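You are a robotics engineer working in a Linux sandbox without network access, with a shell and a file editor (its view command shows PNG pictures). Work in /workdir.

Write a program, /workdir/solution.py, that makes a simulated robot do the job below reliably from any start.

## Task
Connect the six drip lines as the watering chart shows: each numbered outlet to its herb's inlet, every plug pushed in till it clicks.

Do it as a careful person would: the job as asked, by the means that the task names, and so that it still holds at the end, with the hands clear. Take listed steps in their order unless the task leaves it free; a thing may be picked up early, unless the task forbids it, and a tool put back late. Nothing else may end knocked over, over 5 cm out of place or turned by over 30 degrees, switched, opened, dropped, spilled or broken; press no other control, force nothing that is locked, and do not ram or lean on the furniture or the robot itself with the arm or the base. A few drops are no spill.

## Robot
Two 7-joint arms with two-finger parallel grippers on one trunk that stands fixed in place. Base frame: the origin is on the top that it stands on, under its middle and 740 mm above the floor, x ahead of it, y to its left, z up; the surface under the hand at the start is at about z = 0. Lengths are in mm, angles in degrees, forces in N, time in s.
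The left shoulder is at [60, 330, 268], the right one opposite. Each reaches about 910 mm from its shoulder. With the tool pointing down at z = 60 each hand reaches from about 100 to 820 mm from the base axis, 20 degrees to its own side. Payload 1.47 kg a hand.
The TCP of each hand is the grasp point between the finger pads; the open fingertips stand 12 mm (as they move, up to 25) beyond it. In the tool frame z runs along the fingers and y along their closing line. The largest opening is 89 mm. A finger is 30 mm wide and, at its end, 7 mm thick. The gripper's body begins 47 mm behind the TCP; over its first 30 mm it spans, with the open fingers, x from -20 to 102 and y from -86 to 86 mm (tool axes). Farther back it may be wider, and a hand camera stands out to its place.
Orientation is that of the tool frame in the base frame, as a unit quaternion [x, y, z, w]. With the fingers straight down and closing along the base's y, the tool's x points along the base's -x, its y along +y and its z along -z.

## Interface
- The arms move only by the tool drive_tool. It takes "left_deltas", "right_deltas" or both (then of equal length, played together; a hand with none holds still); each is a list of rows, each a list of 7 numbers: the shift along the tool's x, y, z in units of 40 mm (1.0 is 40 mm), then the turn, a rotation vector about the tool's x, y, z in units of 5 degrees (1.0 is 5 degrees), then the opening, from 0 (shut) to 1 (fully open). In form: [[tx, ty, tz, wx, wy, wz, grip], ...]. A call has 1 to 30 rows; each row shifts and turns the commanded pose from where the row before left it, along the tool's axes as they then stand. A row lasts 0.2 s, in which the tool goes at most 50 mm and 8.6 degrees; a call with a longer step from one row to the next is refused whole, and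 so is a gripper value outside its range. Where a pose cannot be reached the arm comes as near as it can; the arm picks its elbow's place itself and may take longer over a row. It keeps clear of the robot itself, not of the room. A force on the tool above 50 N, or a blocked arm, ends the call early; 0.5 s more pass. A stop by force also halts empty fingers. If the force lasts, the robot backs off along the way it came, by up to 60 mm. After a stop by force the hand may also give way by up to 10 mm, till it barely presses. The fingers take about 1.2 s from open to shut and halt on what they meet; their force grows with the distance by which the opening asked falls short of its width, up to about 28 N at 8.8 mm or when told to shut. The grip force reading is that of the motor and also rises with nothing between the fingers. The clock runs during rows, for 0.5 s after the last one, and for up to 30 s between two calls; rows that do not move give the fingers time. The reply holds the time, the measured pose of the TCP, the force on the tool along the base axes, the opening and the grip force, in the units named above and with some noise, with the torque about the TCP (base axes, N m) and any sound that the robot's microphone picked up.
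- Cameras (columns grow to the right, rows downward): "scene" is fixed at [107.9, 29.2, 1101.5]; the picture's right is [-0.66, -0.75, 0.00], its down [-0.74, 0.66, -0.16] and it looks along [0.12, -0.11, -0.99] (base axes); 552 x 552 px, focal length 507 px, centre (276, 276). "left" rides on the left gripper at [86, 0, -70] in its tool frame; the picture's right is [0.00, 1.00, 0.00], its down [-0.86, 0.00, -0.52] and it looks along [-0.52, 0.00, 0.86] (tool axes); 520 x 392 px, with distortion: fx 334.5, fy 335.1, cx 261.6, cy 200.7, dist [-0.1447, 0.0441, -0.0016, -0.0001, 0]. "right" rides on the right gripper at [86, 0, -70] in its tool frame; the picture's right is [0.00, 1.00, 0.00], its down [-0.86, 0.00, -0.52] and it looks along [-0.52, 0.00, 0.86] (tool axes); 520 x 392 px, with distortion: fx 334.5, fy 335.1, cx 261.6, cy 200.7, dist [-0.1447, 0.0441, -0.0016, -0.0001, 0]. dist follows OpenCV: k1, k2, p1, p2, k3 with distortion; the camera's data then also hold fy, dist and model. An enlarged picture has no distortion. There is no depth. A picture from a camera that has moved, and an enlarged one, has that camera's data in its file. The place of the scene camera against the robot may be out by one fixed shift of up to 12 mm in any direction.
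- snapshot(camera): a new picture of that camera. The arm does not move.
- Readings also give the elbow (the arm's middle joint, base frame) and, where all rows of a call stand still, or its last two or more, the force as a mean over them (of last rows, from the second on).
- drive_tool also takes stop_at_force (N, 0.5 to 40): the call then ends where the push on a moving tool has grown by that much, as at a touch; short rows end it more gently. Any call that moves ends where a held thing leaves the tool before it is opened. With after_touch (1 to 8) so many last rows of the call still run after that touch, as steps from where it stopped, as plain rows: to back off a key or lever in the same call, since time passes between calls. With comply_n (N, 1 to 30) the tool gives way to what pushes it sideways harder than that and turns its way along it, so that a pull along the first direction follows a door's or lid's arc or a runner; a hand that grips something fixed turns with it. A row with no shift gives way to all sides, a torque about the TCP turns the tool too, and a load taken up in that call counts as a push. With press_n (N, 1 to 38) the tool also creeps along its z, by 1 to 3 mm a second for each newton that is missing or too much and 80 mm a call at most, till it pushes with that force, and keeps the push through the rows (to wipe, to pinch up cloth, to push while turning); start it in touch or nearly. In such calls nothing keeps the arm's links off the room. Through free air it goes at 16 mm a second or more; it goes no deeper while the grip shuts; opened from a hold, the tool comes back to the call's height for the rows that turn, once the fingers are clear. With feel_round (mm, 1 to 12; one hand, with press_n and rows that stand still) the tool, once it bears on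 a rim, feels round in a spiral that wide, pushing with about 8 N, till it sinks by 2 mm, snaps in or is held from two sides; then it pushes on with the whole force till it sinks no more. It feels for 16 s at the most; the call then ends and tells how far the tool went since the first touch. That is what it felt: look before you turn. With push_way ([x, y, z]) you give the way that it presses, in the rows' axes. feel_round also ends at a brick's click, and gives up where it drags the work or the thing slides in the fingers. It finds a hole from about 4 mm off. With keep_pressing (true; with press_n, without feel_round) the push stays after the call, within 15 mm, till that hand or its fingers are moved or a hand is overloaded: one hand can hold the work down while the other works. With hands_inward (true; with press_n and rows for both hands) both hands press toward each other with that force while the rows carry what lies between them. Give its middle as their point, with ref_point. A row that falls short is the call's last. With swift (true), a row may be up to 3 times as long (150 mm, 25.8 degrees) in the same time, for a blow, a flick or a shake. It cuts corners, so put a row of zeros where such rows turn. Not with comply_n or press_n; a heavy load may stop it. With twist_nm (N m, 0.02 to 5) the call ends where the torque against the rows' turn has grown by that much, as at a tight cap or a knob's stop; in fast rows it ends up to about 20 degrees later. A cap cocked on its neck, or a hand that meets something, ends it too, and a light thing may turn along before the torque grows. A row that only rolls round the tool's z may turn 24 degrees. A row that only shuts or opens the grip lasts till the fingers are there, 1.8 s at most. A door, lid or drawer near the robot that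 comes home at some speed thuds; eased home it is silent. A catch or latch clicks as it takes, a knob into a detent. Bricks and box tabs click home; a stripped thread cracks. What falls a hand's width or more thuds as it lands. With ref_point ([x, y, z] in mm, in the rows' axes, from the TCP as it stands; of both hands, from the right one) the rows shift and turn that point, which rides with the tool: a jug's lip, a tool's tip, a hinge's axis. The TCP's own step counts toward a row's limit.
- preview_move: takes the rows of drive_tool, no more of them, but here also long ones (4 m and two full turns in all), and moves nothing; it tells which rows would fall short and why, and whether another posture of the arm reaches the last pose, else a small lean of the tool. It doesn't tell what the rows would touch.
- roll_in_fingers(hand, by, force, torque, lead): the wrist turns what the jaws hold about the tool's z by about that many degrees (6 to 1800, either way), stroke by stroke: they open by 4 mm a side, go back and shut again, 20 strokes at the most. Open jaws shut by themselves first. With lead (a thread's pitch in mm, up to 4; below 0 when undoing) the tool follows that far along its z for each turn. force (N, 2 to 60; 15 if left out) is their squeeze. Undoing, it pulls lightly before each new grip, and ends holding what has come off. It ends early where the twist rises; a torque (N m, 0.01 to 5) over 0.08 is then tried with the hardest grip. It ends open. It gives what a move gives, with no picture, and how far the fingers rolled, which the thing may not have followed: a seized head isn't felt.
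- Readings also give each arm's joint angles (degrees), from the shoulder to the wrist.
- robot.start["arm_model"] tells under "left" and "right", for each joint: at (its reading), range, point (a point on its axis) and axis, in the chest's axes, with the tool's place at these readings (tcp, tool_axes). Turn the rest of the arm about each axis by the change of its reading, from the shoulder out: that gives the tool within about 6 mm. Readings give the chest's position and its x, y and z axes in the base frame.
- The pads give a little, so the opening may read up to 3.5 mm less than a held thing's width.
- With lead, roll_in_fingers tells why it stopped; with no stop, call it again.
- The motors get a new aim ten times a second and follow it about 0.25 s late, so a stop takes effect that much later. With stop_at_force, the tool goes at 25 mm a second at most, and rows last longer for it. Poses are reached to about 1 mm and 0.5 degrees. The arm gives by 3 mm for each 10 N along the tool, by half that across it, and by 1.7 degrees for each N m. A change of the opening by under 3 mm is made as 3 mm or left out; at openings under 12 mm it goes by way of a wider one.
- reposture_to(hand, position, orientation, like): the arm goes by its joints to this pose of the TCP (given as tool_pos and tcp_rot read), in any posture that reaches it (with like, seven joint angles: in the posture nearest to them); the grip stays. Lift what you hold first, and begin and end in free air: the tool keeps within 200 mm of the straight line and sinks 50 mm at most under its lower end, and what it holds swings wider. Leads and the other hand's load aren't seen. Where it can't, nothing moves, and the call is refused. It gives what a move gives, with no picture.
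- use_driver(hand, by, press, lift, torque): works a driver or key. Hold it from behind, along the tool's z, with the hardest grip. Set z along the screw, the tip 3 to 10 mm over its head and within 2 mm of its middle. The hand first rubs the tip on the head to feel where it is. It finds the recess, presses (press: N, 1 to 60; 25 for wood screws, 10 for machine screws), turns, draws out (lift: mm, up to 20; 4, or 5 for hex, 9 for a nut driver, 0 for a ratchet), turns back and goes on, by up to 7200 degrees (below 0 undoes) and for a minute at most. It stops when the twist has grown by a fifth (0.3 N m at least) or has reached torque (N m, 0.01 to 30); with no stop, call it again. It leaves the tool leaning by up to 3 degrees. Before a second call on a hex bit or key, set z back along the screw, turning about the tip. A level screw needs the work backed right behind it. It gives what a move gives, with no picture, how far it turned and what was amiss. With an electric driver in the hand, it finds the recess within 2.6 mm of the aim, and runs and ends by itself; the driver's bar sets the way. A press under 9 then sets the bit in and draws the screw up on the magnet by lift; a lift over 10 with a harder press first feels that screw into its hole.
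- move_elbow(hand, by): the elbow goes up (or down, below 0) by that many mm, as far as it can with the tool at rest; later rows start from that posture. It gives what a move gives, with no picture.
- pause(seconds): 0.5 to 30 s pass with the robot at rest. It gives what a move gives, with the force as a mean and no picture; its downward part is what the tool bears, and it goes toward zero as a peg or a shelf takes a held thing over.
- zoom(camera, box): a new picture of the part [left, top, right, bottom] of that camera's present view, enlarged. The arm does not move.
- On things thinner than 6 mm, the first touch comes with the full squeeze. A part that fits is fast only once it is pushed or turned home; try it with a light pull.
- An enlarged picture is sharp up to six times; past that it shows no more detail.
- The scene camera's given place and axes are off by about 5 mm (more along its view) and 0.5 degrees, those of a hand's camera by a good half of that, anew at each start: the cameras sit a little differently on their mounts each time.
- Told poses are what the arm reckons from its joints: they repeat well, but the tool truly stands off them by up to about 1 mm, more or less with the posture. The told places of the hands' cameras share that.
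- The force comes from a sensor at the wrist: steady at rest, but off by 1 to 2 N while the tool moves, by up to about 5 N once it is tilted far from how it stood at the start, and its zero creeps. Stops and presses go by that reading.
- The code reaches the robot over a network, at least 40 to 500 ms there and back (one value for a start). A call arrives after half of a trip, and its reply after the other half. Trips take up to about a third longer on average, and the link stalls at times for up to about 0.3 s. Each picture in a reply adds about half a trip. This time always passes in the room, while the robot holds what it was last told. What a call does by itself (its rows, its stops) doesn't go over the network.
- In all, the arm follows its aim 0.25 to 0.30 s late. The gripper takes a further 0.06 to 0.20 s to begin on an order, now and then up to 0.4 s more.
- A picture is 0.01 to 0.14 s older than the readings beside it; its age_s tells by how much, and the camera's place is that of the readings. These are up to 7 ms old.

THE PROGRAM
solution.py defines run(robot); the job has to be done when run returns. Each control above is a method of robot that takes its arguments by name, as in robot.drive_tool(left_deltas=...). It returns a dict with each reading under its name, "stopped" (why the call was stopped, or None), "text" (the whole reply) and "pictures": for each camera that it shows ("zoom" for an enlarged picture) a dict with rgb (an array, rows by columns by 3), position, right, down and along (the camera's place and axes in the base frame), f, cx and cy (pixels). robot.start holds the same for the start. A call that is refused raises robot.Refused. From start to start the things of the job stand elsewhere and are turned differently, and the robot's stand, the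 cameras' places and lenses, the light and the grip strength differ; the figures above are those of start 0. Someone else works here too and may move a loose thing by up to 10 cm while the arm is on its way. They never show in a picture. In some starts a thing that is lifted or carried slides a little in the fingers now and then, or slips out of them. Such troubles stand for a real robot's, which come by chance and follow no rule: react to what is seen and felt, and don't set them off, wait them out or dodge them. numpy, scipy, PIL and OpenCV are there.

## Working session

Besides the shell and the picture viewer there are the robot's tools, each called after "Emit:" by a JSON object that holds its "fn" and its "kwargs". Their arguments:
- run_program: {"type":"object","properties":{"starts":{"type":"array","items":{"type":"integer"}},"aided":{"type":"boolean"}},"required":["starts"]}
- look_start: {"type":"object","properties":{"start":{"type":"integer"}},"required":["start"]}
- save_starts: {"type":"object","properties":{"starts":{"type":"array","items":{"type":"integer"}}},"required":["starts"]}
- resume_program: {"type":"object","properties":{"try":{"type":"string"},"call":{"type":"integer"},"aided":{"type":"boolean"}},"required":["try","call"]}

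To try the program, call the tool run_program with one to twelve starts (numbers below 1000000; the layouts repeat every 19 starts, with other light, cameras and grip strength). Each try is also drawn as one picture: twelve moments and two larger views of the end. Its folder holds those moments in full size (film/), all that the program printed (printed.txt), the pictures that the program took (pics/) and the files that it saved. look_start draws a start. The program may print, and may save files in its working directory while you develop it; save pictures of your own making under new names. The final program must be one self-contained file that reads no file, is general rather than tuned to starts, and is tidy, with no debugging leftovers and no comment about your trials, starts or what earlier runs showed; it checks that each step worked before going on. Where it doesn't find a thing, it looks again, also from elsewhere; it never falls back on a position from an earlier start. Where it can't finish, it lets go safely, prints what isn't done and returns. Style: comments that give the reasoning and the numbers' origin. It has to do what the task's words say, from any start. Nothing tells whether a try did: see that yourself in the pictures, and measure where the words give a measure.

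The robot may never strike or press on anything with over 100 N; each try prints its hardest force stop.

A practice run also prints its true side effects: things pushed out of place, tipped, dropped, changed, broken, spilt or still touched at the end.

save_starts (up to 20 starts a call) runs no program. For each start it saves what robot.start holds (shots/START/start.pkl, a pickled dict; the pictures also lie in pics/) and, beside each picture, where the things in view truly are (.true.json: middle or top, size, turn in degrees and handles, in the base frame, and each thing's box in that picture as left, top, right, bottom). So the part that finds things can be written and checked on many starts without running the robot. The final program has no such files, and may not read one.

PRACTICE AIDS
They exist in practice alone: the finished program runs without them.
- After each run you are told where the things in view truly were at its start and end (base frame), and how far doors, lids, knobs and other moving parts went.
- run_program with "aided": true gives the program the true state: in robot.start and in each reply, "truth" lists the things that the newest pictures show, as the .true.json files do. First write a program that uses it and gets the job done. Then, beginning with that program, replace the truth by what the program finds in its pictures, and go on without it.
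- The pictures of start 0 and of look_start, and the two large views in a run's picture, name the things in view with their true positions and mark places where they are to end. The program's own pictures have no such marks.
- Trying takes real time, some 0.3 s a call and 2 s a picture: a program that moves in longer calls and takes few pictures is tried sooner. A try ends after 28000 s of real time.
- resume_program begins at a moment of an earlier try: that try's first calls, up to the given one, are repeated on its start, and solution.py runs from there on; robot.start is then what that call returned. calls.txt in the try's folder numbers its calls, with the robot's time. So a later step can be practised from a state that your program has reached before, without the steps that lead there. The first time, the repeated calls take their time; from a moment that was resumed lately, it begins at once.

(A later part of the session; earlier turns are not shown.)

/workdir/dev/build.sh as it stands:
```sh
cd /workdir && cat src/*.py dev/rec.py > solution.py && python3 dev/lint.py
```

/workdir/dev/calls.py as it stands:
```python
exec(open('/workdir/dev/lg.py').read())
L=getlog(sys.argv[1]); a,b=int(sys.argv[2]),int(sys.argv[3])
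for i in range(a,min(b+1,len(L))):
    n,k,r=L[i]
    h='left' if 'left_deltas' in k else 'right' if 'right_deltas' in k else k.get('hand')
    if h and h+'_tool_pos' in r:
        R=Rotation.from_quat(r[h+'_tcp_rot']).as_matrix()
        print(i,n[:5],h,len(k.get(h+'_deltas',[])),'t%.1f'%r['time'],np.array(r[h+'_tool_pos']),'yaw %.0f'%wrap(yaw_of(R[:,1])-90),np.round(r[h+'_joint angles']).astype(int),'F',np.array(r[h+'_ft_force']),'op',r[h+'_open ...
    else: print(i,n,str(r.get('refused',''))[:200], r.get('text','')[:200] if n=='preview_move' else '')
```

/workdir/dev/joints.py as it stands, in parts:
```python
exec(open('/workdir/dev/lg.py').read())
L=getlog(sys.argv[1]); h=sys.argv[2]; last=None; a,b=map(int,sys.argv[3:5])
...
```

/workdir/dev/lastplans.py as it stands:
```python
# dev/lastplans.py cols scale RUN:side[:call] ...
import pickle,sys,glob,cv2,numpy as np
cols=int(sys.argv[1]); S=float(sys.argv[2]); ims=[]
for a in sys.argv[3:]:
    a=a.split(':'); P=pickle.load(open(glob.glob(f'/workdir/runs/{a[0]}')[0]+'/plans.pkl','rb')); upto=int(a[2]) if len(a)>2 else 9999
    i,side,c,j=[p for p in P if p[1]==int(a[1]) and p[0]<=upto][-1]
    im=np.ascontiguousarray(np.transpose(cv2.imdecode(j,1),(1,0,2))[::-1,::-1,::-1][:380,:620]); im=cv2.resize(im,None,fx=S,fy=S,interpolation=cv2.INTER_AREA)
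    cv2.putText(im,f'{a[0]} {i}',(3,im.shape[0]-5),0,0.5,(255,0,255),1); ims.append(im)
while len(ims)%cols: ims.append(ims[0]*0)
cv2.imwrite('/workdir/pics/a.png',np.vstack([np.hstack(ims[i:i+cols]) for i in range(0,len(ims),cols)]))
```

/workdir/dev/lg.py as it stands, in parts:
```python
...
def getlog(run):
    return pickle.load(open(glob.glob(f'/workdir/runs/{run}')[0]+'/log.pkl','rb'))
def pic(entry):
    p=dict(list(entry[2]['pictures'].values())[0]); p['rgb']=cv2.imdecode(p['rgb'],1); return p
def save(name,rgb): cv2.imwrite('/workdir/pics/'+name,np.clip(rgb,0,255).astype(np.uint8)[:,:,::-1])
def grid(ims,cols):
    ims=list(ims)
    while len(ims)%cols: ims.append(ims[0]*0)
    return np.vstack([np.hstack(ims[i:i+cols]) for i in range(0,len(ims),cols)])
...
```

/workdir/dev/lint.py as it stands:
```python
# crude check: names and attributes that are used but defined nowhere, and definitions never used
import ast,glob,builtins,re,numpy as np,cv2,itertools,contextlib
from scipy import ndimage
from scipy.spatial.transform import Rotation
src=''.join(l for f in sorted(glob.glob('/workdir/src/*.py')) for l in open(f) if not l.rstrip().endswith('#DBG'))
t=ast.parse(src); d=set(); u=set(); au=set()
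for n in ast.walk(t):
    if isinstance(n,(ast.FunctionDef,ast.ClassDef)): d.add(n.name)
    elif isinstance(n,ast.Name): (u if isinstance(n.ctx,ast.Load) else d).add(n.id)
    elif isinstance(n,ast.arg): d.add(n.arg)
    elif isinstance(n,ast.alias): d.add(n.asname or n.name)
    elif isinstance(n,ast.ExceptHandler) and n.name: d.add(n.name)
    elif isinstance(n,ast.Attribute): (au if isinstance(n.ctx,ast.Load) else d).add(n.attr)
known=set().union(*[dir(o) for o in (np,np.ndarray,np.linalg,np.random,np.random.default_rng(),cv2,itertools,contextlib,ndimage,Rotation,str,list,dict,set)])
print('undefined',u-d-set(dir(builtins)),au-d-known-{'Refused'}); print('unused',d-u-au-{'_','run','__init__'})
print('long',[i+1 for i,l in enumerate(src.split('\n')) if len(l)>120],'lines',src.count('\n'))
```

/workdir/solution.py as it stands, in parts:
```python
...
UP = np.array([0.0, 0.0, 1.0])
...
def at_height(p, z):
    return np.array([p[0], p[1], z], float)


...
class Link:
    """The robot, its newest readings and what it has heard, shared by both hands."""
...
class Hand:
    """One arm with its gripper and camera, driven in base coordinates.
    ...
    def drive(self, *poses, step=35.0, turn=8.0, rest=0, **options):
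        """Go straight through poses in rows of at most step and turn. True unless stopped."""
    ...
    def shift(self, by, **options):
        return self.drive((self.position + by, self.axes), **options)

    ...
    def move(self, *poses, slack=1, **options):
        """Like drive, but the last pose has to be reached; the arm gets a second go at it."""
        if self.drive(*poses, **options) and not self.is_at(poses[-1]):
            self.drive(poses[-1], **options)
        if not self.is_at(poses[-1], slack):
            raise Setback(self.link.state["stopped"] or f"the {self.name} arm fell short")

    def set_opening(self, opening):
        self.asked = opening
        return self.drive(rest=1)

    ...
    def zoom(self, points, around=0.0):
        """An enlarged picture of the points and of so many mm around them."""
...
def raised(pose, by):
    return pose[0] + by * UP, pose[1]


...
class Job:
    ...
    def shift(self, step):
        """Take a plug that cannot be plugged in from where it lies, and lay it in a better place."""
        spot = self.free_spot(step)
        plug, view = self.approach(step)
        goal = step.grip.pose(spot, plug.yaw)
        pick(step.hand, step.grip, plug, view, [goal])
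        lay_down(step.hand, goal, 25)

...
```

```bash
cd /workdir && cat > dev/multi.py <<'EOF'
# dev/multi.py cols RUN:call ...
exec(open('/workdir/dev/lg.py').read())
cols=int(sys.argv[1]); ims=[]; C={}
for a in sys.argv[2:]:
    r,i=a.split(':'); i=int(i); L=C[r]=C.get(r) or getlog(r)
    while not L[i][2].get('pictures'): i-=1
    im=cv2.resize(np.ascontiguousarray(pic(L[i])['rgb'][::-1,::-1]),(440,332)); cv2.putText(im,f'{r} {i}',(3,14),0,0.5,(255,0,255),1); ims.append(im)
save('a.png',grid(ims,cols))
EOF
python3 dev/multi.py 4 021_start5:66 021_start5:69 021_start5:166 021_start5:169 021_start7:65 021_start7:68 021_start13:132 021_start13:135 021_start3:64 021_start3:67 021_start3:282 021_start3:285; diff <(sed -n '/^def pick/,/^def lay_down/p' src_019/g_work.py) <(sed -n '/^def pick/,/^def lay_down/p' src/g_work.py)
```

```text
1,2c1,2
< def pick(hand, plug, above, onward):
<     """Take a plug by its body, to go on through those poses. None if a finger lands on something beside it."""
---
> def pick(hand, grip, plug, above, onward):
>     """Take a plug by its body, to go on through those poses. Gives the plug as it was last seen."""
4,6c4,6
<     for lean in np.sign(plug.axis[1]) * np.array([0, 3, 6]):
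<         grip = grip_pose(plug.centre, plug.yaw, 0, lean)
<         if hand.reaches(grip, raised(grip, CARRY), *onward):
---
>     for lean in np.sign(heading(plug.yaw + grip.turn)[1]) * np.array([0, 3, 6]):
>         pose = grip.pose(plug.centre, plug.yaw, 0, lean)
>         if hand.reaches(pose, raised(pose, CARRY), *onward):
11c11
<     hand.move(raised(grip_pose(plug.centre, plug.yaw, 0, lean), 32))
---
>     hand.move(raised(pose, 32), stop_at_force=8)
16,17c16,17
<     if not reach_down(hand, grip_pose(plug.centre, plug.yaw, np.clip(plug.pitch, -20, 8), lean)):
<         return None
---
>     pitch = np.clip(plug.pitch, -20 if grip == PLAIN else -8, 8)
>     reach_down(hand, grip.pose(plug.centre, plug.yaw, pitch, lean))
20,159c20,22
<     return Hold(hand, plug)
< 
< 
< class Hold:
<     """A plug in a hand."""
< 
<     def __init__(self, hand, plug):
<         self.hand, self.pose = hand, hand.pose
<         self.origin = self.pose
<         position, axes = self.pose
<         # Closing, the pads centre the plug and turn it along themselves.
<         flatten = np.eye(3) - np.outer(axes[:, 1], axes[:, 1])
<         self.seen = replace(plug, centre=position + flatten @ (plug.centre - position),
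<                             axis=unit(flatten @ plug.axis))
<         self.check()
< 
<     @property
<     def plug(self):
<         return self.seen.carried(self.pose, self.hand.pose)
< 
<     def check(self):
<         # The body is 14 to 16.2 mm wide, as it is turned.
<         if not 12.5 < self.hand.opening < 17.5:
<             raise Setback(f"the {self.seen.colour} plug is not in the fingers")
< 
<     def pose_for(self, centre, yaw):
<         """The tool pose that holds the plug level, with its middle there."""
<         position, axes = self.pose
<         along = self.seen.axis @ axes
<         wanted = attitude(yaw - np.degrees(np.arcsin(along[1])), np.degrees(np.arctan2(along[2], -along[0])))
<         return centre - wanted @ ((self.seen.centre - position) @ axes), wanted
< 
<     def facing(self, hole, axis, depth):
<         """The tool pose with the plug's nose so deep in a hole (below 0: before it)."""
<         return self.pose_for(hole + (depth - NOSE - BODY_HALF) * axis, yaw_of(axis))
< 
<     def carry(self, *poses, **options):
<         self.hand.move(*poses, step=20, turn=6, **options)
<         self.check()
< 
<     def measure(self, view):
<         """See how the plug lies in the fingers by now."""
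<         before = self.plug
<         # The opening tells the roll but for its sign; the pads give by 0.25 mm.
<         roll = np.degrees(np.arccos(np.clip((self.hand.opening + 0.25) / (2 * BODY_RADIUS), 0.866, 1)))
<         guess = replace(before, roll=30.0 if roll > 20 else 0.0)
<         # One picture leaves the distance open, so the height is taken to be what it was.
<         self.seen, self.pose = fit_plug([view], guess, [3, 0.4, 0.35, 1, 5, 5]), self.hand.pose
<         p = self.seen; print('in hand', p.centre - before.centre, 'tip', p.tip - before.tip, 'yaw %.1f pitch %.1f roll %.1f clarity %.2f opening %.1f' % (p.yaw - before.yaw, p.pitch - before.pitch, p.roll, p.clarity, self.hand.opening), TRUE(self.hand, p))  #DBG
<         return np.linalg.norm(self.seen.tip - before.tip)
< 
<     def depth(self, hole, axis):
<         return float((self.plug.tip - hole) @ axis)
< 
<     def ease(self, rest):
<         """Give way till the hand feels about that force, so that nothing springs as the fingers open."""
<         for _ in range(3):
<             load = self.hand.force - rest
<             if np.linalg.norm(load) < 5:
<                 break
<             self.hand.shift(load * GIVE, step=5)
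< 
<     def correct(self, farther):
<         """A touch has shown the plug to be so much farther forward: move it along the camera's line of sight."""
<         sight = self.seen.tip - self.pose[0] - self.pose[1] @ self.hand.camera.eye
<         self.seen = replace(self.seen, centre=self.seen.centre + sight * farther / (sight @ self.seen.axis))
<         print('corrected %.1f' % farther)  #DBG
< 
<     def push_home(self, hole, axis, rest, plants):
<         """Push harder step by step till the plug clicks, or till it bears on something too early."""
<         hand = self.hand
<         axes = self.facing(hole, axis, 0)[1]
<         for _ in range(18):
<             load, depth = hand.force - rest, self.depth(hole, axis)
<             push = -load @ axis
<             print('   push %.1f' % self.depth(hole, axis), load, turn_between(axes, hand.axes), self.plug.tip - hole)  #DBG
<             # The plug may slide back through the fingers, which brings the hand up to the boxes.
<             if "snap" in hand.link.sounds or push > HARDEST_PUSH or not is_clear(hand.pose, hole + axis, plants):
<                 break
<             if push > 10 and depth < CATCH - 2.5:
<                 self.correct((CATCH if depth > 2.5 else 0) - depth)
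<                 break
<             # Under load the arm bends sideways too; steer so that the push stays straight.
<             if not hand.drive((hand.position + 2.5 * axis + (load + push * axis) * GIVE, axes), step=2):
<                 break
<         return "snap" in hand.link.sounds
< 
<     def insert(self, socket, by_feel):
<         """Aim by a picture of both plug and socket, and push the plug in. True if it clicked."""
<         hand, axis = self.hand, socket.axis
<         plants = 50 if socket.is_outlet else 23
<         for _ in range(3):
<             # From above, so that a line before the socket is laid down and not pushed into it.
<             position, axes = self.facing(socket.centre, axis, -STAND_OFF)
<             self.carry((at_height(position, hand.position[2]), axes), (position, axes))
<             view = hand.zoom([self.plug.centre - BODY_HALF * axis, socket.centre], 13)
<             if self.measure(view) < 2.5:
<                 break
<         if self.seen.clarity < 1.2 or not is_clear(self.facing(socket.centre, axis, NOSE), socket.centre, plants):
<             raise Setback(f"the {self.seen.colour} plug sits badly in the fingers")
<         hole, clarity = fit_ring([view], socket.centre, axis, 0.8)
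<         print('ring', hole - socket.centre, 'clarity %.2f' % clarity, hand.joints)  #DBG
<         if np.linalg.norm(hole - socket.centre) > 4:
<             hole = socket.centre
<         rest = hand.force
<         hand.link.sounds = ""
<         self.carry(self.facing(hole, axis, -6))
<         hand.drive(self.facing(hole, axis, 5), step=2, stop_at_force=10)
<         print('entered %.1f' % self.depth(hole, axis), self.plug.tip - hole, hand.force, bool(hand.link.state['stopped']))  #DBG
<         if by_feel:
<             hand.drive(rest=2, press_n=10, feel_round=4, push_way=(axis @ hand.axes).tolist())
<             print('felt %.1f' % self.depth(hole, axis), self.plug.tip - hole, hand.force, hand.link.state['stopped'])  #DBG
<         clicked = self.push_home(hole, axis, rest, plants)
<         # A light push is left, since a pull of 5 N may undo the plug.
<         self.ease(rest - 3 * axis)
<         print('clicked', clicked, 'depth %.1f' % self.depth(hole, axis), self.plug.tip - hole, hand.force - rest)  #DBG
<         if not clicked:
<             hand.shift(-(STAND_OFF + self.depth(hole, axis)) * axis, step=4)
<         return clicked
< 
<     def lay_down(self, pose):
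<         """Put the plug down with the tool at that pose, or on the way there if its line holds it back."""
<         hand = self.hand
<         hand.drive(raised(hand.pose, max(pose[0][2] + 50 - hand.position[2], 0)),
<                    *hand.sweep(raised(hand.pose, 20), raised(pose, 50)), step=10, stop_at_force=5)
<         hand.drive((at_height(hand.position, pose[0][2]), hand.axes), step=4, stop_at_force=4)
<         let_go(hand)
< 
< 
< def let_go(hand):
<     """Open just enough to pass the neighbours, and rise clear."""
<     hand.set_opening(max(hand.opening + 5, GRIP_OPENING) if hand.asked < 10 else hand.asked)
<     hand.shift(-50 * hand.axes[:, 2], step=15)
< 
< 
< def is_seated(socket, view):
<     """Whether the picture shows the socket's plug with its body against the face."""
<     plug = fit_plug([view], Plug(socket.colour, socket.seat, socket.axis), [2.5, 0.7, 0.7, 1, 1, 12])
<     print('seated?', socket.name, socket.colour, plug.centre - socket.seat, 'clarity %.2f' % plug.clarity)  #DBG
<     return plug.clarity > 1.5 and abs((plug.centre - socket.seat) @ socket.axis) < 3.5
---
>     if not grip.holds(hand):
>         raise Setback(f"the fingers missed the {plug.colour} plug")
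>     return plug
161a25
> def lay_down(hand, pose, height):
```

View /workdir/pics/a.png

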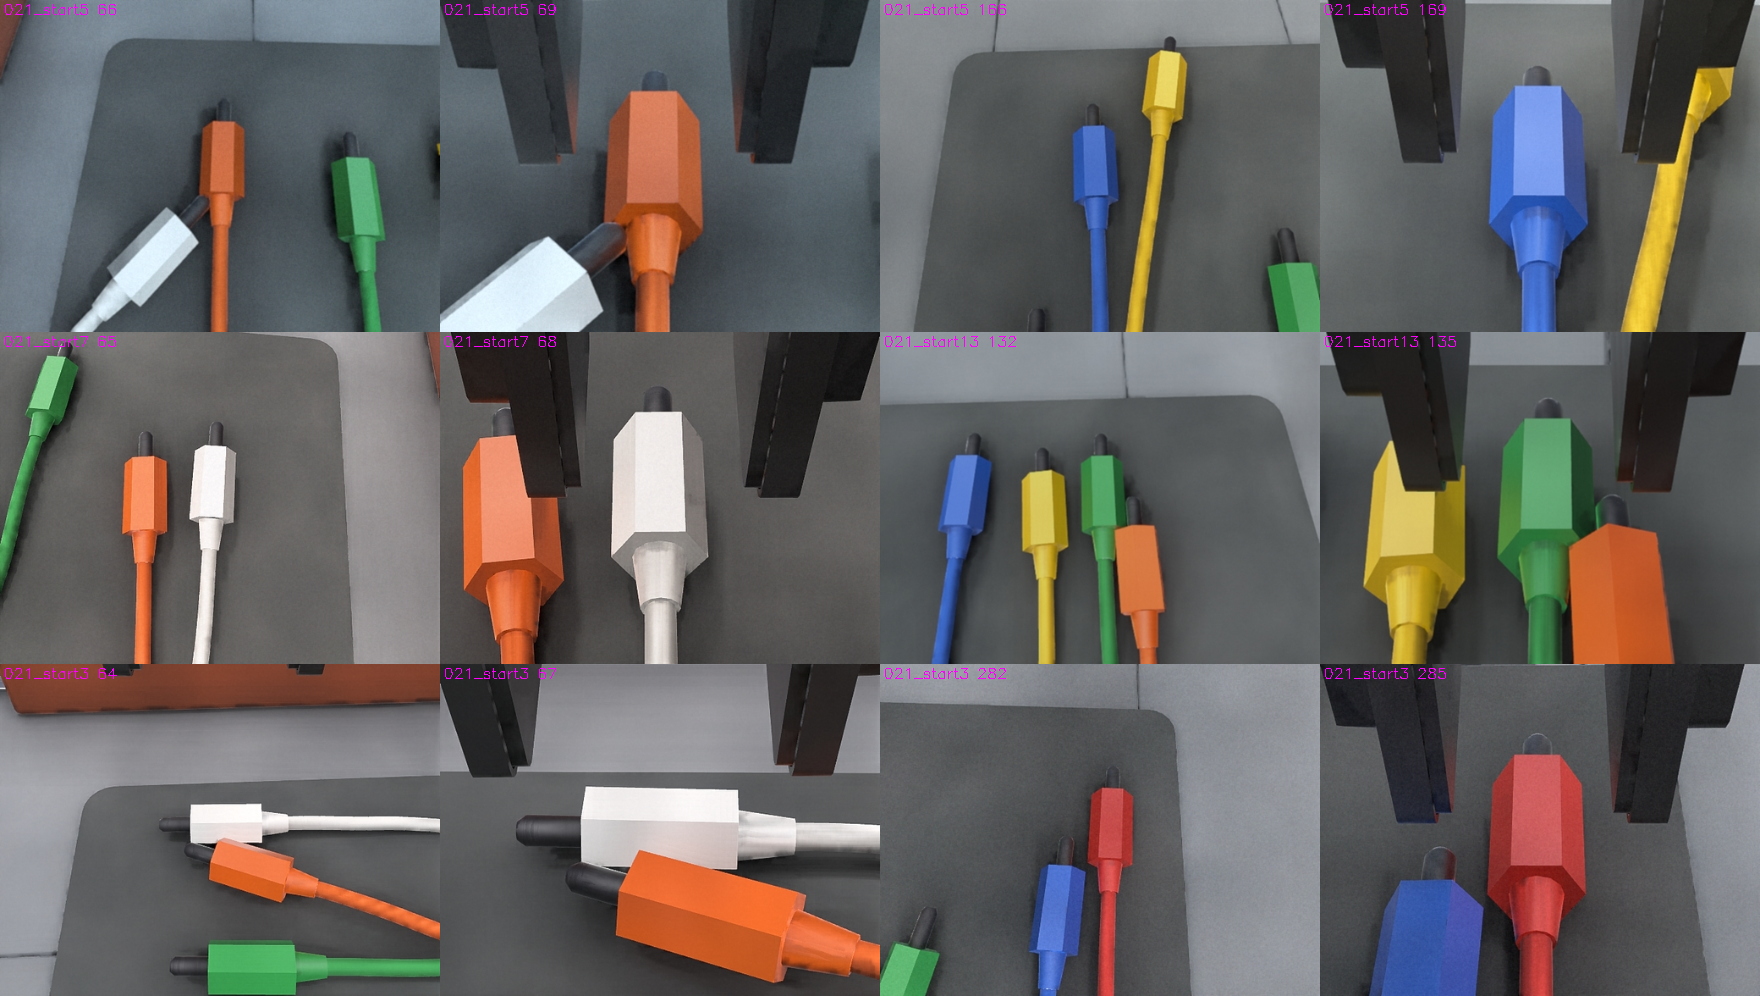

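```bash
cd /workdir && tail -n 9 runs/021_start14/printed.txt | cut -c1-200; tail -n 9 runs/021_start15/printed.txt | cut -c1-200; grep -E "STEP" runs/021_start15/printed.txt | cut -c1-150; python3 dev/lastplans.py 2 1.4 021_start14:-1:470 021_start14:-1 021_start15:-1:608 021_start15:1:608
```

```text
[458]    hop right [ 25. -50. -25. 135.  75.   0.   0.] [ 25. -50. -25. 135.  77.   0.  -2.] [ 489. -454.  582.] 0
[459]    hop right [ 21. -52. -23. 136.  30.  47. -44.] [ 22. -52. -23. 136.  30.  47. -44.] [ 436. -292.  506.] 0
[460]    hop right [ 17. -54. -20. 138. -16.  94. -86.] [ 17. -54. -20. 138. -16.  94. -86.] [ 279. -402.  332.] 0
[463] loose -1 
[467] loose 1 
[470] loose 1 
[474] loose -1 
[475] Not done: no plug is in inlet 6 from the left.
                                                                                                                                                                                                        
[592]    push 13.4 [-12.1   0.6   0.4] [0.2 0.2 0.1] [13.4  0.4 -1.4]
[594] clicked True depth 13.4 [13.4  0.4 -1. ] [-5.9  1.1 -1.8]
[597] seated? inlet 6 from the left green [ 1.3 -0.  -1.3] clarity 3.22
[601] loose 1 
[605] loose -1 
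[608] loose -1 
[612] loose 1 
[613] Not done: no plug is in inlet 4 from the left.
                                                                                                                                                                                                        
[32] STEP t=61 connect white [367. 373.   9.] ('outlet 2 from the left', 'left', False) 0 7.0
[63] STEP t=110 connect orange [ 360. -311.    9.] ('outlet 5 from the left', 'right', False) 0 7.0
[96] STEP t=162 connect green [300. 355.   9.] ('outlet 4 from the left', 'left', False) 0 7.0
[125] STEP t=209 connect yellow [ 297. -317.    9.] ('outlet 3 from the left', 'right', False) 0 7.0
[157] STEP t=260 connect blue [240. 382.   9.] ('outlet 6 from the left', 'left', True) 0 7.0
[221] STEP t=359 shift red [ 203. -283.    9.] ('outlet 1 from the left', 'right', True) 180 7.0
[263] STEP t=436 connect red [ 268. -268.    9.] ('outlet 1 from the left', 'right', False) 0 7.0
[304] STEP t=500 connect orange [347. 300.   9.] ('inlet 3 from the left', 'left', False) 0 7.0
[345] STEP t=562 connect red [213. 371.   9.] ('inlet 2 from the left', 'left', True) 0 7.0
[397] STEP t=644 connect blue [ 250. -320.    9.] ('inlet 5 from the left', 'right', True) 0 7.0
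[457] STEP t=746 connect yellow [273. 321.   9.] ('inlet 1 from the left', 'left', False) 0 7.0
[499] STEP t=812 shift green [ 148. -289.    9.] ('inlet 6 from the left', 'right', True) -90 25
[534] STEP t=875 pull green [ 148. -289.    9.] ('inlet 6 from the left', None, False) 0 7.0
[571] STEP t=949 connect green [ 323. -259.    9.] ('inlet 6 from the left', 'right', False) 0 7.0
```

View /workdir/pics/a.png

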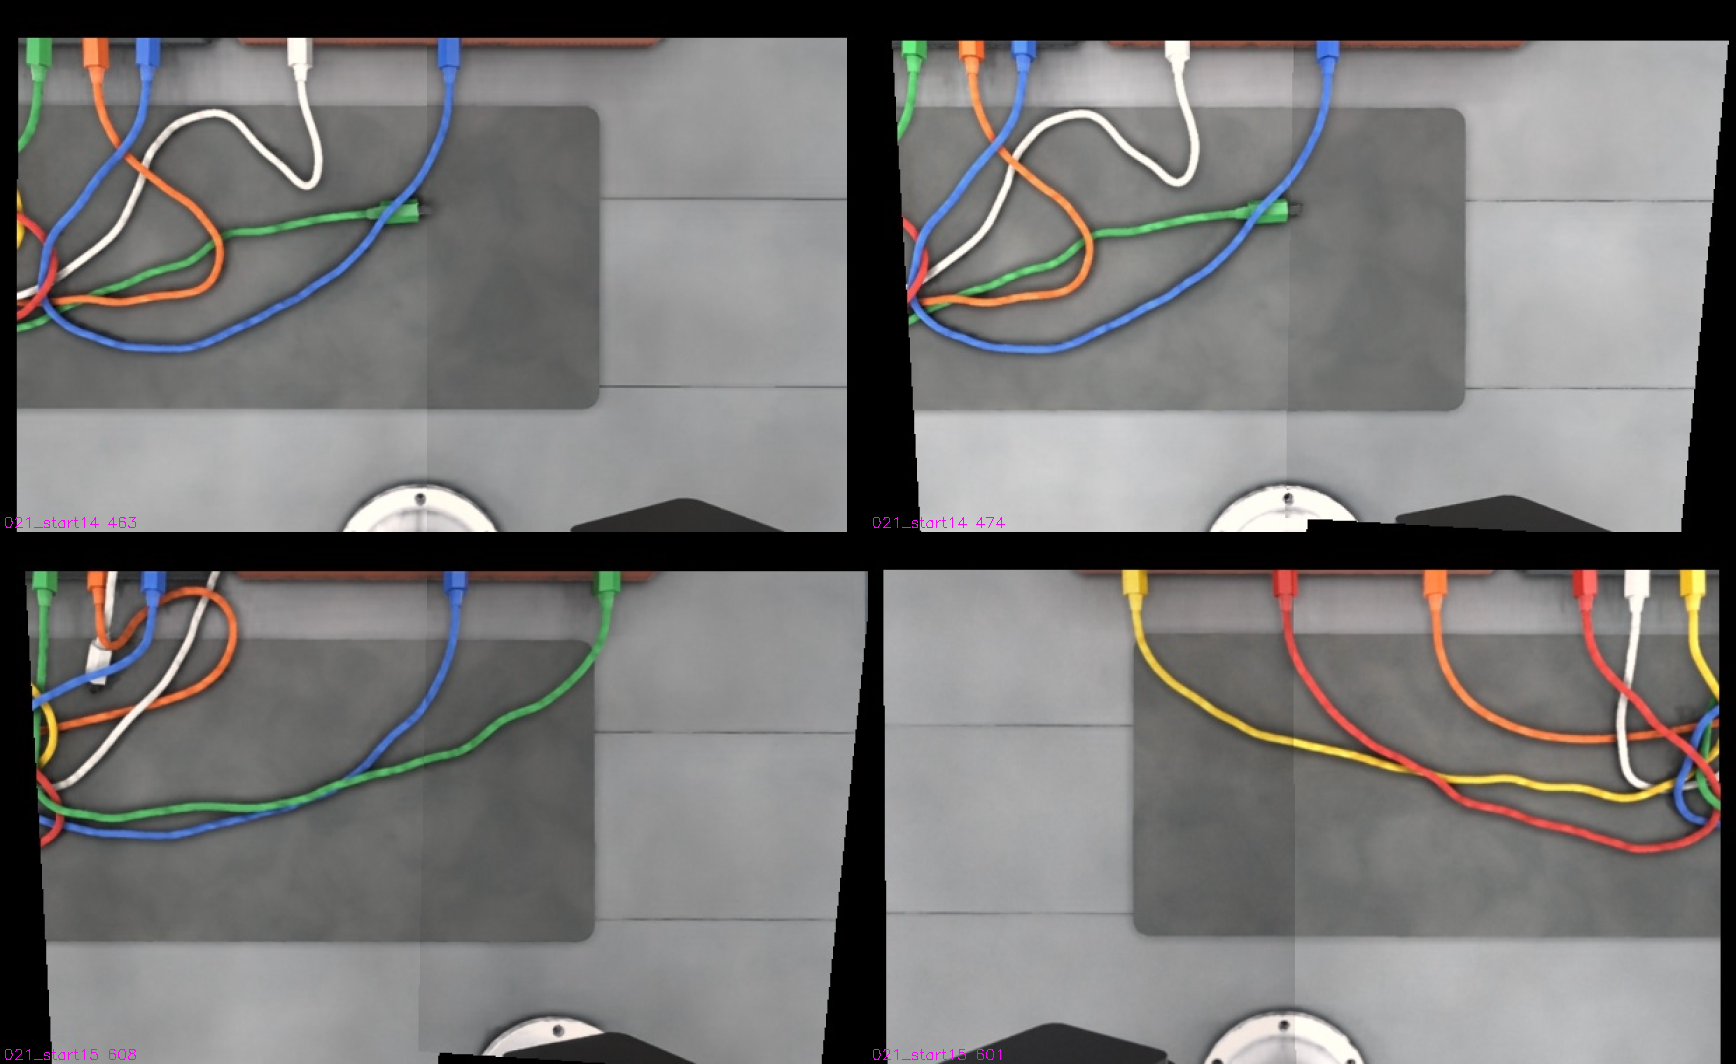

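```bash
cd /workdir && grep -E "loose -1" runs/021_start15/printed.txt | cut -c1-220 | head -8; python3 dev/lastplans.py 3 0.95 021_start15:-1:63 021_start15:-1:96 021_start15:-1:125 021_start15:-1:221 021_start15:-1:304 021_start15:-1:397; cp pics/a.png pics/b.png; python3 dev/calls.py 021_start15 63 92 | cut -c1-170
```

```text
[32] loose -1 r(203,-283|-87 0.98 0.00) o(360,-311|-87 0.99 0.00) y(298,-317|-87 0.99 0.00) g(203,-233|-127 0.98 0.27) b(237,-231|-87 0.99 0.04) w(333,-238|-104 0.92 0.00)
[63] loose -1 r(203,-283|-87 0.99 0.00) o(360,-311|-87 0.99 0.00) y(298,-317|-87 0.99 0.00) g(203,-232|-127 0.97 0.28) b(237,-231|-87 0.99 0.03) w(329,-277|-136 0.94 0.00)
[125] loose -1 r(203,-282|-87 0.99 0.00) y(297,-317|-87 0.99 0.00) g(179,-247|-144 0.97 0.21) b(236,-229|-87 0.74 0.21) w(355,22|144 0.96 0.18)
[204] loose -1 r(203,-282|-87 0.99 0.00) g(131,-285|-127 0.99 0.00) b(259,-345|-72 0.99 0.00)
[221] loose -1 r(203,-283|-87 0.99 0.00) g(131,-285|-127 0.98 0.00) b(259,-346|-72 0.97 0.00)
[252] loose -1 r(267,-267|-80 0.99 0.00) g(147,-287|-136 0.99 0.00) b(259,-345|-72 0.99 0.00)
[263] loose -1 r(268,-268|-80 0.98 0.00) g(147,-287|-136 0.98 0.00) b(260,-346|-72 0.97 0.00)
[297] loose -1 g(146,-287|-104 0.98 0.00) b(250,-319|-72 0.98 0.00)
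63 zoom  
64 drive right 14 t115.1 [ 360.9 -341.9  113. ] yaw -88 [ -1 -22   1 160  -4  43 -90] F [0.  0.2 0.4] op 20.4  
65 zoom  
66 preview_move  every row is in reach
67 drive right 2 t119.4 [ 362.6 -297.4   61.6] yaw -89 [  0 -12  10 162  -9  31 -74] F [0.2 0.  0.3] op 20.4  
68 zoom  
69 drive right 2 t121.4 [ 362.5 -298.    47.1] yaw -89 [ -1  -9  10 162 -11  28 -73] F [0.1 0.2 0.2] op 20.4  
70 drive right 9 t124.1 [ 361.8 -298.2   29.1] yaw -89 [ -2  -4  11 162 -15  24 -69] F [0.2 0.  0.9] op 20.4  stopped in row 9 (right hand): the force on the tool changed
71 drive right 1 t125.0 [ 362.  -298.2   29.1] yaw -89 [ -2  -4  10 162 -15  24 -69] F [-2.1 -0.7  6.8] op 20.7  
72 drive right 1 t126.5 [ 362.7 -297.9   29.2] yaw -89 [ -2  -4  10 162 -15  24 -69] F [-1.6 -0.3  6.5] op 16.0  
73 drive right 3 t127.9 [ 361.6 -297.9   79.7] yaw -89 [  1 -15   9 160  -8  36 -75] F [ 0.3  0.3 -0.3] op 16.0  
74 drive right 15 t131.6 [345.4 -16.3  81.1] yaw 1 [  25    4   24  142  -13   31 -121] F [ 0.1 -0.3  0.3] op 16.0  
75 drive right 4 t133.2 [388.9 -14.8  61.3] yaw 1 [  24   12   20  136  -19   29 -121] F [0.6 0.3 0.6] op 16.0  
76 zoom  
77 drive right 1 t134.7 [393.4 -14.3  63.3] yaw 1 [  24   12   21  135  -18   30 -122] F [0.3 0.1 0.2] op 16.0  
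78 drive right 6 t136.6 [403.4 -15.5  62.9] yaw 2 [  23   13   21  133  -18   30 -124] F [-0.8  0.3 -0.1] op 16.0  
79 drive right 2 t137.8 [404.4 -14.9  62.6] yaw 1 [  23   13   20  133  -18   30 -124] F [-3.8  1.1 -1. ] op 16.0  
80 drive right 2 t138.9 [406.5 -14.8  61.9] yaw 1 [  23   14   20  133  -19   30 -123] F [-4.6  1.3 -0.7] op 16.0  
81 drive right 2 t140.0 [408.6 -14.3  61.9] yaw 1 [  23   14   20  132  -18   31 -124] F [-6.2  1.   1. ] op 16.0  
82 drive right 2 t141.2 [409.4 -14.5  61.9] yaw 1 [  23   14   20  132  -18   31 -124] F [-8.8 -0.1  2.4] op 16.0  
83 drive right 2 t142.3 [410.5 -14.7  61.7] yaw 2 [  22   14   20  132  -18   31 -124] F [-12.3  -1.8   2.9] op 16.0  
84 drive right 2 t143.5 [411.8 -14.7  62. ] yaw 2 [  22   14   20  132  -18   31 -124] F [-13.1  -1.3   3. ] op 16.0  
85 drive right 2 t144.6 [414.5 -14.4  61.9] yaw 1 [  22   15   20  132  -19   31 -124] F [-12.8  -0.4   1. ] op 16.0 snap 
86 drive right 2 t145.7 [414.4 -14.5  61.7] yaw 1 [  22   15   20  132  -19   30 -124] F [-1.9  2.2 -4.1] op 16.0  
87 drive right 1 t146.7 [414.4 -14.4  61.6] yaw 1 [  22   14   20  132  -19   30 -123] F [-2.8  1.4 -2.2] op 16.0  
88 drive right 1 t147.8 [416.6 -14.9  62.9] yaw 1 [  23   14   20  132  -19   30 -123] F [0.2 0.3 0.2] op 21.3  
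89 drive right 4 t149.4 [409.6 -15.2 113.1] yaw 1 [  21    7   22  132  -12   37 -128] F [0.1 0.1 0.1] op 21.3  
90 zoom  
91 drive right 21 t155.2 [ 281.5 -401.6  334.4] yaw -90 [ -14  -49   -2  138   -2   90 -105] F [0.1 0.3 0.1] op 21.3  
92 drive left 4 t157.8 [279.9 402.  333.1] yaw 90 [ 47 -66 -32 136 -29 104 -65] F [0.4 0.6 0.1] op 88.8  
```

View /workdir/pics/b.png

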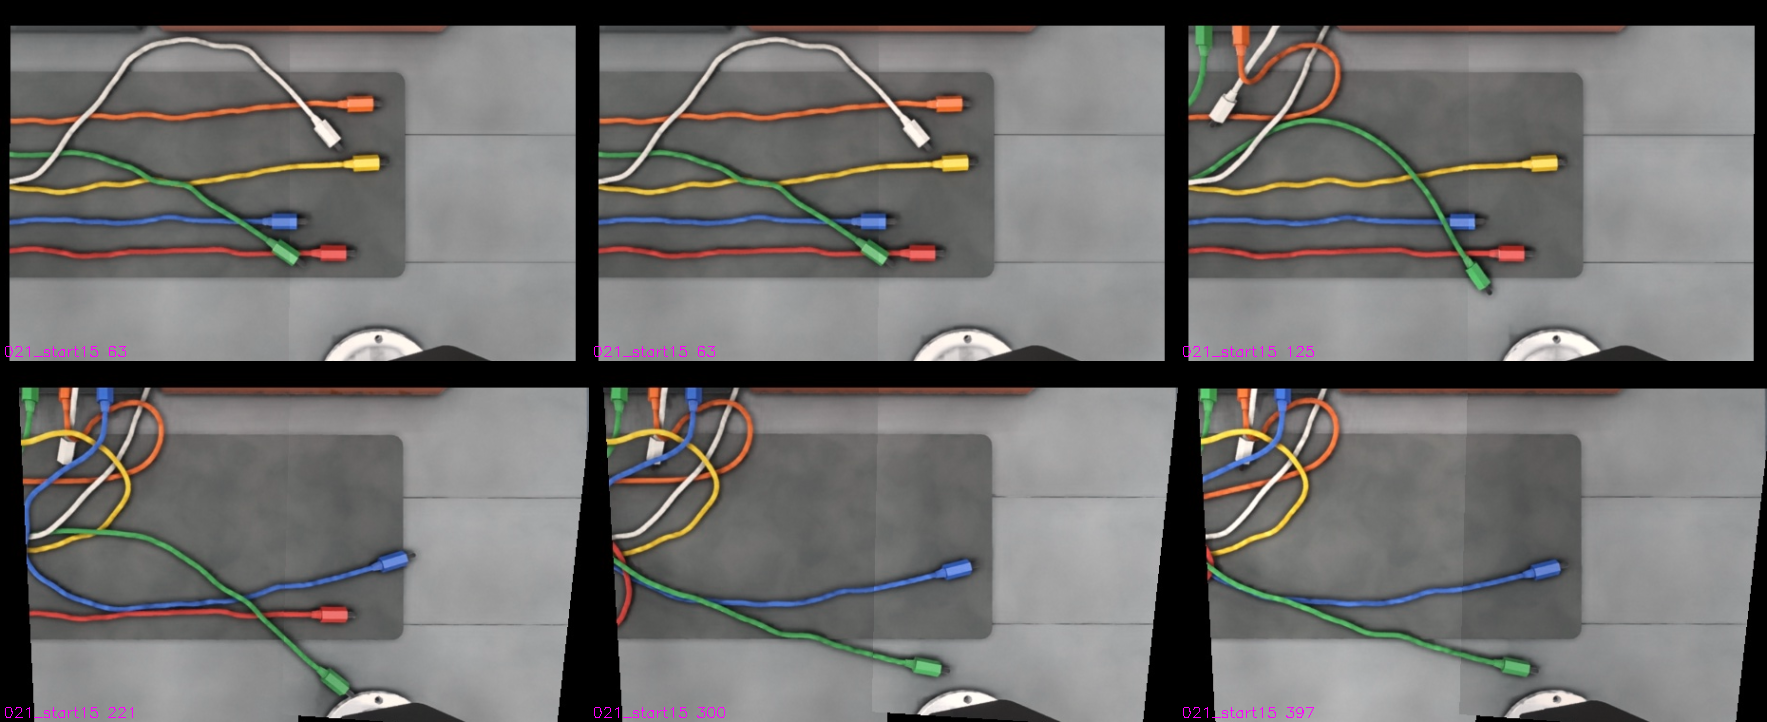

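```bash
cd /workdir && cat > dev/t_spread.py <<'EOF'

def _run(robot):
    link = Link(robot)
    name = min(("left", "right"), key=lambda n: robot.start[n + "_tool_pos"][2])
    hand = Hand(link, name)
    pose = hand.pose; o = hand.asked = 21
    def look():
        hand.move(raised(pose, 45)); 
        return hand.zoom(at_height(pose[0], 9), 55).rgb[::-1, ::-1]
    ims = [look()]
    for press in (1.0, 2.0):
        hand.move(raised(pose, 8))
        hand.drive((at_height(pose[0], 26), pose[1]), step=2.5, stop_at_force=4)
        print('down', hand.position, hand.force)
        hand.shift(-press * UP); print('press', hand.position, hand.force)
        hand.set_opening(50); print('spread', hand.position, hand.force, hand.opening)
        hand.shift(25 * UP); hand.asked = o
        ims.append(look())
    hand.move(raised(pose, 8))
    hand.drive((at_height(pose[0], 26), pose[1]), step=2.5, stop_at_force=4)
    print('down', hand.position, hand.force)
    cv2.imwrite('spread.png', np.hstack(ims)[..., ::-1])
EOF
sh dev/build.sh && cat dev/t_spread.py >> solution.py
```

```text
undefined set() set()
unused set()
long [] lines 1487
```

Emit:
{"fn": "resume_program", "kwargs": {"try": "021_start5", "call": 72}}

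```text
start 5: the program ran to its end; ended at 137 s after 19 calls; force stops 0; side effects: white drip line b is still touched; picture: runs/022_start5/film.png
truly, at the start (base frame, mm): red drip line middle [217.0, -195.0, 5.0]; red plug middle [217.0, 112.0, 9.0], turned -110.0 degrees; red plug middle [217.0, -502.0, 9.0], turned -45.0 degrees; blue drip line middle [240.0, -123.0, 5.0]; blue plug middle [238.0, 184.0, 9.0], turned -125.0 degrees; blue plug middle [243.0, -430.0, 9.0], turned -108.0 degrees; yellow drip line middle [256.0, -190.0, 5.0]; yellow plug middle [260.0, 117.0, 9.0], turned -38.0 degrees; yellow plug middle [252.0, -497.0, 9.0], turned -112.0 degrees; green drip line middle [298.0, -182.0, 5.0]; green plug middle [301.0, 125.0, 9.0], turned -81.0 degrees; green plug middle [294.0, -489.0, 9.0], turned -74.0 degrees; orange drip line middle [338.0, -194.0, 5.0]; orange plug middle [341.0, 113.0, 9.0], turned 63.0 degrees; orange plug middle [343.0, -501.0, 9.0], turned 94.0 degrees; white drip line middle [363.0, -126.0, 5.0]
truly, at the end (base frame, mm): red drip line middle [217.0, -195.0, 5.0]; red plug middle [217.0, 112.0, 9.0], turned -110.0 degrees; red plug middle [217.0, -502.0, 9.0], turned -45.0 degrees; blue drip line middle [240.0, -123.0, 5.0]; blue plug middle [238.0, 184.0, 9.0], turned -125.0 degrees; blue plug middle [243.0, -430.0, 9.0], turned -108.0 degrees; yellow drip line middle [256.0, -190.0, 5.0]; yellow plug middle [260.0, 117.0, 9.0], turned -44.0 degrees; yellow plug middle [252.0, -497.0, 9.0], turned -107.0 degrees; green drip line middle [298.0, -182.0, 5.0]; green plug middle [301.0, 125.0, 9.0], turned -72.0 degrees; green plug middle [294.0, -489.0, 9.0], turned -73.0 degrees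; orange drip line middle [338.0, -194.0, 5.0]; orange plug middle [341.0, 113.0, 9.0], turned 66.0 degrees; orange plug middle [343.0, -502.0, 9.0], turned 47.0 degrees; white drip line middle [356.0, -241.0, 13.0]
```

Emit:
{"fn": "resume_program", "kwargs": {"try": "021_start7", "call": 71}}

```text
start 7: the program ran to its end; ended at 142 s after 19 calls; force stops 0; side effects: none; picture: runs/023_start7/film.png
truly, at the start (base frame, mm): red drip line middle [205.0, 20.0, 5.0]; red plug middle [203.0, 327.0, 9.0], turned -98.0 degrees; red plug middle [206.0, -287.0, 9.0], turned -46.0 degrees; blue drip line middle [219.0, 92.0, 5.0]; blue plug middle [215.0, 399.0, 9.0], turned -133.0 degrees; blue plug middle [222.0, -215.0, 9.0], turned -97.0 degrees; yellow drip line middle [260.0, 4.0, 5.0]; yellow plug middle [260.0, 311.0, 9.0], turned -41.0 degrees; yellow plug middle [260.0, -303.0, 9.0], turned -110.0 degrees; green drip line middle [278.0, 87.0, 5.0]; green plug middle [272.0, 394.0, 9.0], turned -75.0 degrees; green plug middle [285.0, -220.0, 9.0], turned -77.0 degrees; orange drip line middle [336.0, -6.0, 8.0]; orange plug middle [329.0, 299.0, 10.0], turned 5.0 degrees; orange plug middle [350.0, -312.0, 9.0], turned -168.0 degrees; white drip line middle [339.0, 53.0, 5.0]
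truly, at the end (base frame, mm): red drip line middle [205.0, 20.0, 5.0]; red plug middle [203.0, 327.0, 9.0], turned -98.0 degrees; red plug middle [206.0, -287.0, 9.0], turned -46.0 degrees; blue drip line middle [219.0, 92.0, 5.0]; blue plug middle [215.0, 399.0, 9.0], turned -133.0 degrees; blue plug middle [222.0, -215.0, 9.0], turned -97.0 degrees; yellow drip line middle [260.0, 4.0, 5.0]; yellow plug middle [260.0, 311.0, 9.0], turned -41.0 degrees; yellow plug middle [260.0, -303.0, 9.0], turned -110.0 degrees; green drip line middle [278.0, 87.0, 5.0]; green plug middle [272.0, 394.0, 9.0], turned -72.0 degrees; green plug middle [285.0, -220.0, 9.0], turned -63.0 degrees; orange drip line middle [329.0, 80.0, 18.0]; orange plug middle [312.0, 352.0, 11.0], turned -105.0 degrees; orange plug middle [428.0, -14.0, 42.0], turned -90.0 degrees; white drip line middle [339.0, 53.0, 5.0]
```

Emit:
{"fn": "resume_program", "kwargs": {"try": "021_start5", "call": 172}}

```text
start 5: the program ran to its end; ended at 284 s after 19 calls; force stops 0; side effects: none; picture: runs/024_start5/film.png
truly, at the start (base frame, mm): red drip line middle [217.0, -195.0, 5.0]; red plug middle [217.0, 112.0, 9.0], turned -110.0 degrees; red plug middle [217.0, -502.0, 9.0], turned -45.0 degrees; blue drip line middle [240.0, -123.0, 5.0]; blue plug middle [238.0, 184.0, 9.0], turned -125.0 degrees; blue plug middle [243.0, -430.0, 9.0], turned -108.0 degrees; yellow drip line middle [256.0, -190.0, 5.0]; yellow plug middle [260.0, 117.0, 9.0], turned -38.0 degrees; yellow plug middle [252.0, -497.0, 9.0], turned -112.0 degrees; green drip line middle [298.0, -182.0, 5.0]; green plug middle [301.0, 125.0, 9.0], turned -81.0 degrees; green plug middle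 [294.0, -489.0, 9.0], turned -74.0 degrees; orange drip line middle [338.0, -194.0, 5.0]; orange plug middle [341.0, 113.0, 9.0], turned 63.0 degrees; orange plug middle [343.0, -501.0, 9.0], turned 94.0 degrees; white drip line middle [363.0, -126.0, 5.0]
truly, at the end (base frame, mm): red drip line middle [217.0, -195.0, 5.0]; red plug middle [217.0, 112.0, 9.0], turned 138.0 degrees; red plug middle [217.0, -502.0, 9.0], turned -47.0 degrees; blue drip line middle [240.0, -123.0, 5.0]; blue plug middle [238.0, 184.0, 9.0], turned -131.0 degrees; blue plug middle [242.0, -430.0, 9.0], turned -97.0 degrees; yellow drip line middle [247.0, -28.0, 15.0]; yellow plug middle [307.0, 212.0, 9.0], turned -126.0 degrees; yellow plug middle [428.0, -142.0, 42.0], turned -174.0 degrees; green drip line middle [317.0, -139.0, 14.0]; green plug middle [302.0, 134.0, 9.0], turned -2.0 degrees; green plug middle [428.0, -214.0, 42.0], turned 63.0 degrees; orange drip line middle [338.0, -194.0, 5.0]; orange plug middle [341.0, 113.0, 9.0], turned 65.0 degrees; orange plug middle [342.0, -502.0, 9.0], turned 157.0 degrees; white drip line middle [352.0, -243.0, 13.0]
```

Emit:
{"fn": "resume_program", "kwargs": {"try": "021_start13", "call": 138}}

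```text
start 13: the program ran to its end; ended at 261 s after 19 calls; force stops 0; side effects: orange drip line a is still touched; picture: runs/025_start13/film.png
truly, at the start (base frame, mm): red drip line middle [205.0, 5.0, 5.0]; red plug middle [205.0, 312.0, 9.0], turned -113.0 degrees; red plug middle [205.0, -302.0, 9.0], turned -46.0 degrees; blue drip line middle [257.0, 89.0, 5.0]; blue plug middle [266.0, 396.0, 9.0], turned -133.0 degrees; blue plug middle [248.0, -218.0, 9.0], turned -102.0 degrees; yellow drip line middle [278.0, -1.0, 5.0]; yellow plug middle [290.0, 305.0, 9.0], turned -50.0 degrees; yellow plug middle [283.0, -308.0, 9.0], turned -103.0 degrees; green drip line middle [318.0, 87.0, 5.0]; green plug middle [317.0, 394.0, 9.0], turned -59.0 degrees; green plug middle [319.0, -220.0, 9.0], turned -74.0 degrees; orange drip line middle [337.0, 9.0, 5.0]; orange plug middle [329.0, 316.0, 9.0], turned -40.0 degrees; orange plug middle [345.0, -298.0, 9.0], turned -111.0 degrees; white drip line middle [357.0, 83.0, 5.0]
truly, at the end (base frame, mm): red drip line middle [205.0, 5.0, 5.0]; red plug middle [205.0, 312.0, 9.0], turned -113.0 degrees; red plug middle [205.0, -302.0, 9.0], turned -35.0 degrees; blue drip line middle [257.0, 89.0, 5.0]; blue plug middle [266.0, 396.0, 9.0], turned -138.0 degrees; blue plug middle [248.0, -218.0, 9.0], turned -100.0 degrees; yellow drip line middle [279.0, 134.0, 14.0]; yellow plug middle [295.0, 389.0, 9.0], turned 4.0 degrees; yellow plug middle [428.0, 58.0, 42.0], turned -164.0 degrees; green drip line middle [318.0, 87.0, 5.0]; green plug middle [314.0, 394.0, 9.0], turned -97.0 degrees; green plug middle [319.0, -220.0, 9.0], turned -76.0 degrees; orange drip line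 middle [356.0, 94.0, 17.0]; orange plug middle [327.0, 368.0, 10.0], turned 7.0 degrees; orange plug middle [428.0, -14.0, 42.0], turned -149.0 degrees; white drip line middle [325.0, -29.0, 17.0]
```

```bash
cd /workdir; cat runs/02[2-5]_start*/printed.txt | cut -c1-100 | grep -v '^ *$'; python3 -c "
import cv2,glob,numpy as np
cv2.imwrite('pics/a.png',cv2.resize(np.vstack([cv2.imread(glob.glob(f'runs/02{i}_*/**/spread.png',recursive=True)[0]) for i in range(2,6)]),None,fx=.65,fy=.65,interpolation=cv2.INTER_AREA))"
```

```text
[5] down [ 341.9 -489.    43. ] [ 0.2 -0.6  1.2]
[6] press [ 342.  -489.1   43. ] [-0.2 -0.7  2.6]
[7] spread [ 341.1 -488.9   41.7] [ 0.3 -0.2  0. ] 50.0
[12] down [ 342.3 -488.7   42.9] [ 0.  -0.4  1.1]
[13] press [ 342.2 -488.7   42.8] [-0.2 -0.4  4.5]
[14] spread [ 342.  -488.6   42.8] [ 0.  -0.2  0.2] 50.0
[19] down [ 342.  -489.4   42.9] [-0.3 -0.5  0.7]
[ WARN:0@142.596] global loadsave.cpp:1063 imwrite_ Unsupported depth image for selected encoder is 
[5] down [347.7 341.5  33.3] [0.8 0.7 1.1]
[6] press [348.  341.4  33.1] [1.4 0.8 2.6]
[7] spread [347.4 340.8  33.4] [ 0.3  0.3 -0.2] 49.9
[12] down [347.1 341.5  29.7] [-0.1  0.4  0.6]
[13] press [347.4 341.5  29.6] [-1.6  1.3  5.5]
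[14] spread [347.9 341.1  30.5] [0.7 0.4 2.2] 49.9
[19] down [346.2 341.3  29.6] [0.2 0.1 0.5]
[ WARN:0@144.451] global loadsave.cpp:1063 imwrite_ Unsupported depth image for selected encoder is 
[5] down [239.7 169.9  34. ] [ 0.1 -0.3  2. ]
[6] press [239.8 169.9  33.8] [0.  0.8 4.2]
[7] spread [239.2 170.   32.9] [0.5 0.  0.4] 50.4
[12] down [238.8 169.2  29.4] [ 0.4 -0.1  0.8]
[13] press [239.  169.2  29.3] [-0.9  2.2  7.6]
[14] spread [239.  169.2  29.3] [0.3 0.  0.2] 50.4
[19] down [239.4 170.3  29.3] [0.3 0.7 0.8]
[ WARN:0@250.661] global loadsave.cpp:1063 imwrite_ Unsupported depth image for selected encoder is 
[5] down [317.3 379.7  43.7] [-0.1  0.5  1.4]
[6] press [316.5 379.1  43.4] [-0.3  0.6  2.6]
[7] spread [316.5 379.   42.2] [-0.1  0.5  0. ] 50.4
[12] down [317.8 379.2  43. ] [0.1 0.  2. ]
[13] press [318.8 379.3  42.8] [0.4 0.5 4. ]
[14] spread [318.9 379.3  43. ] [-0.2  0.4  0. ] 50.4
[19] down [316.7 379.1  43.5] [0.  0.6 1.3]
[ WARN:0@368.814] global loadsave.cpp:1063 imwrite_ Unsupported depth image for selected encoder is 
```

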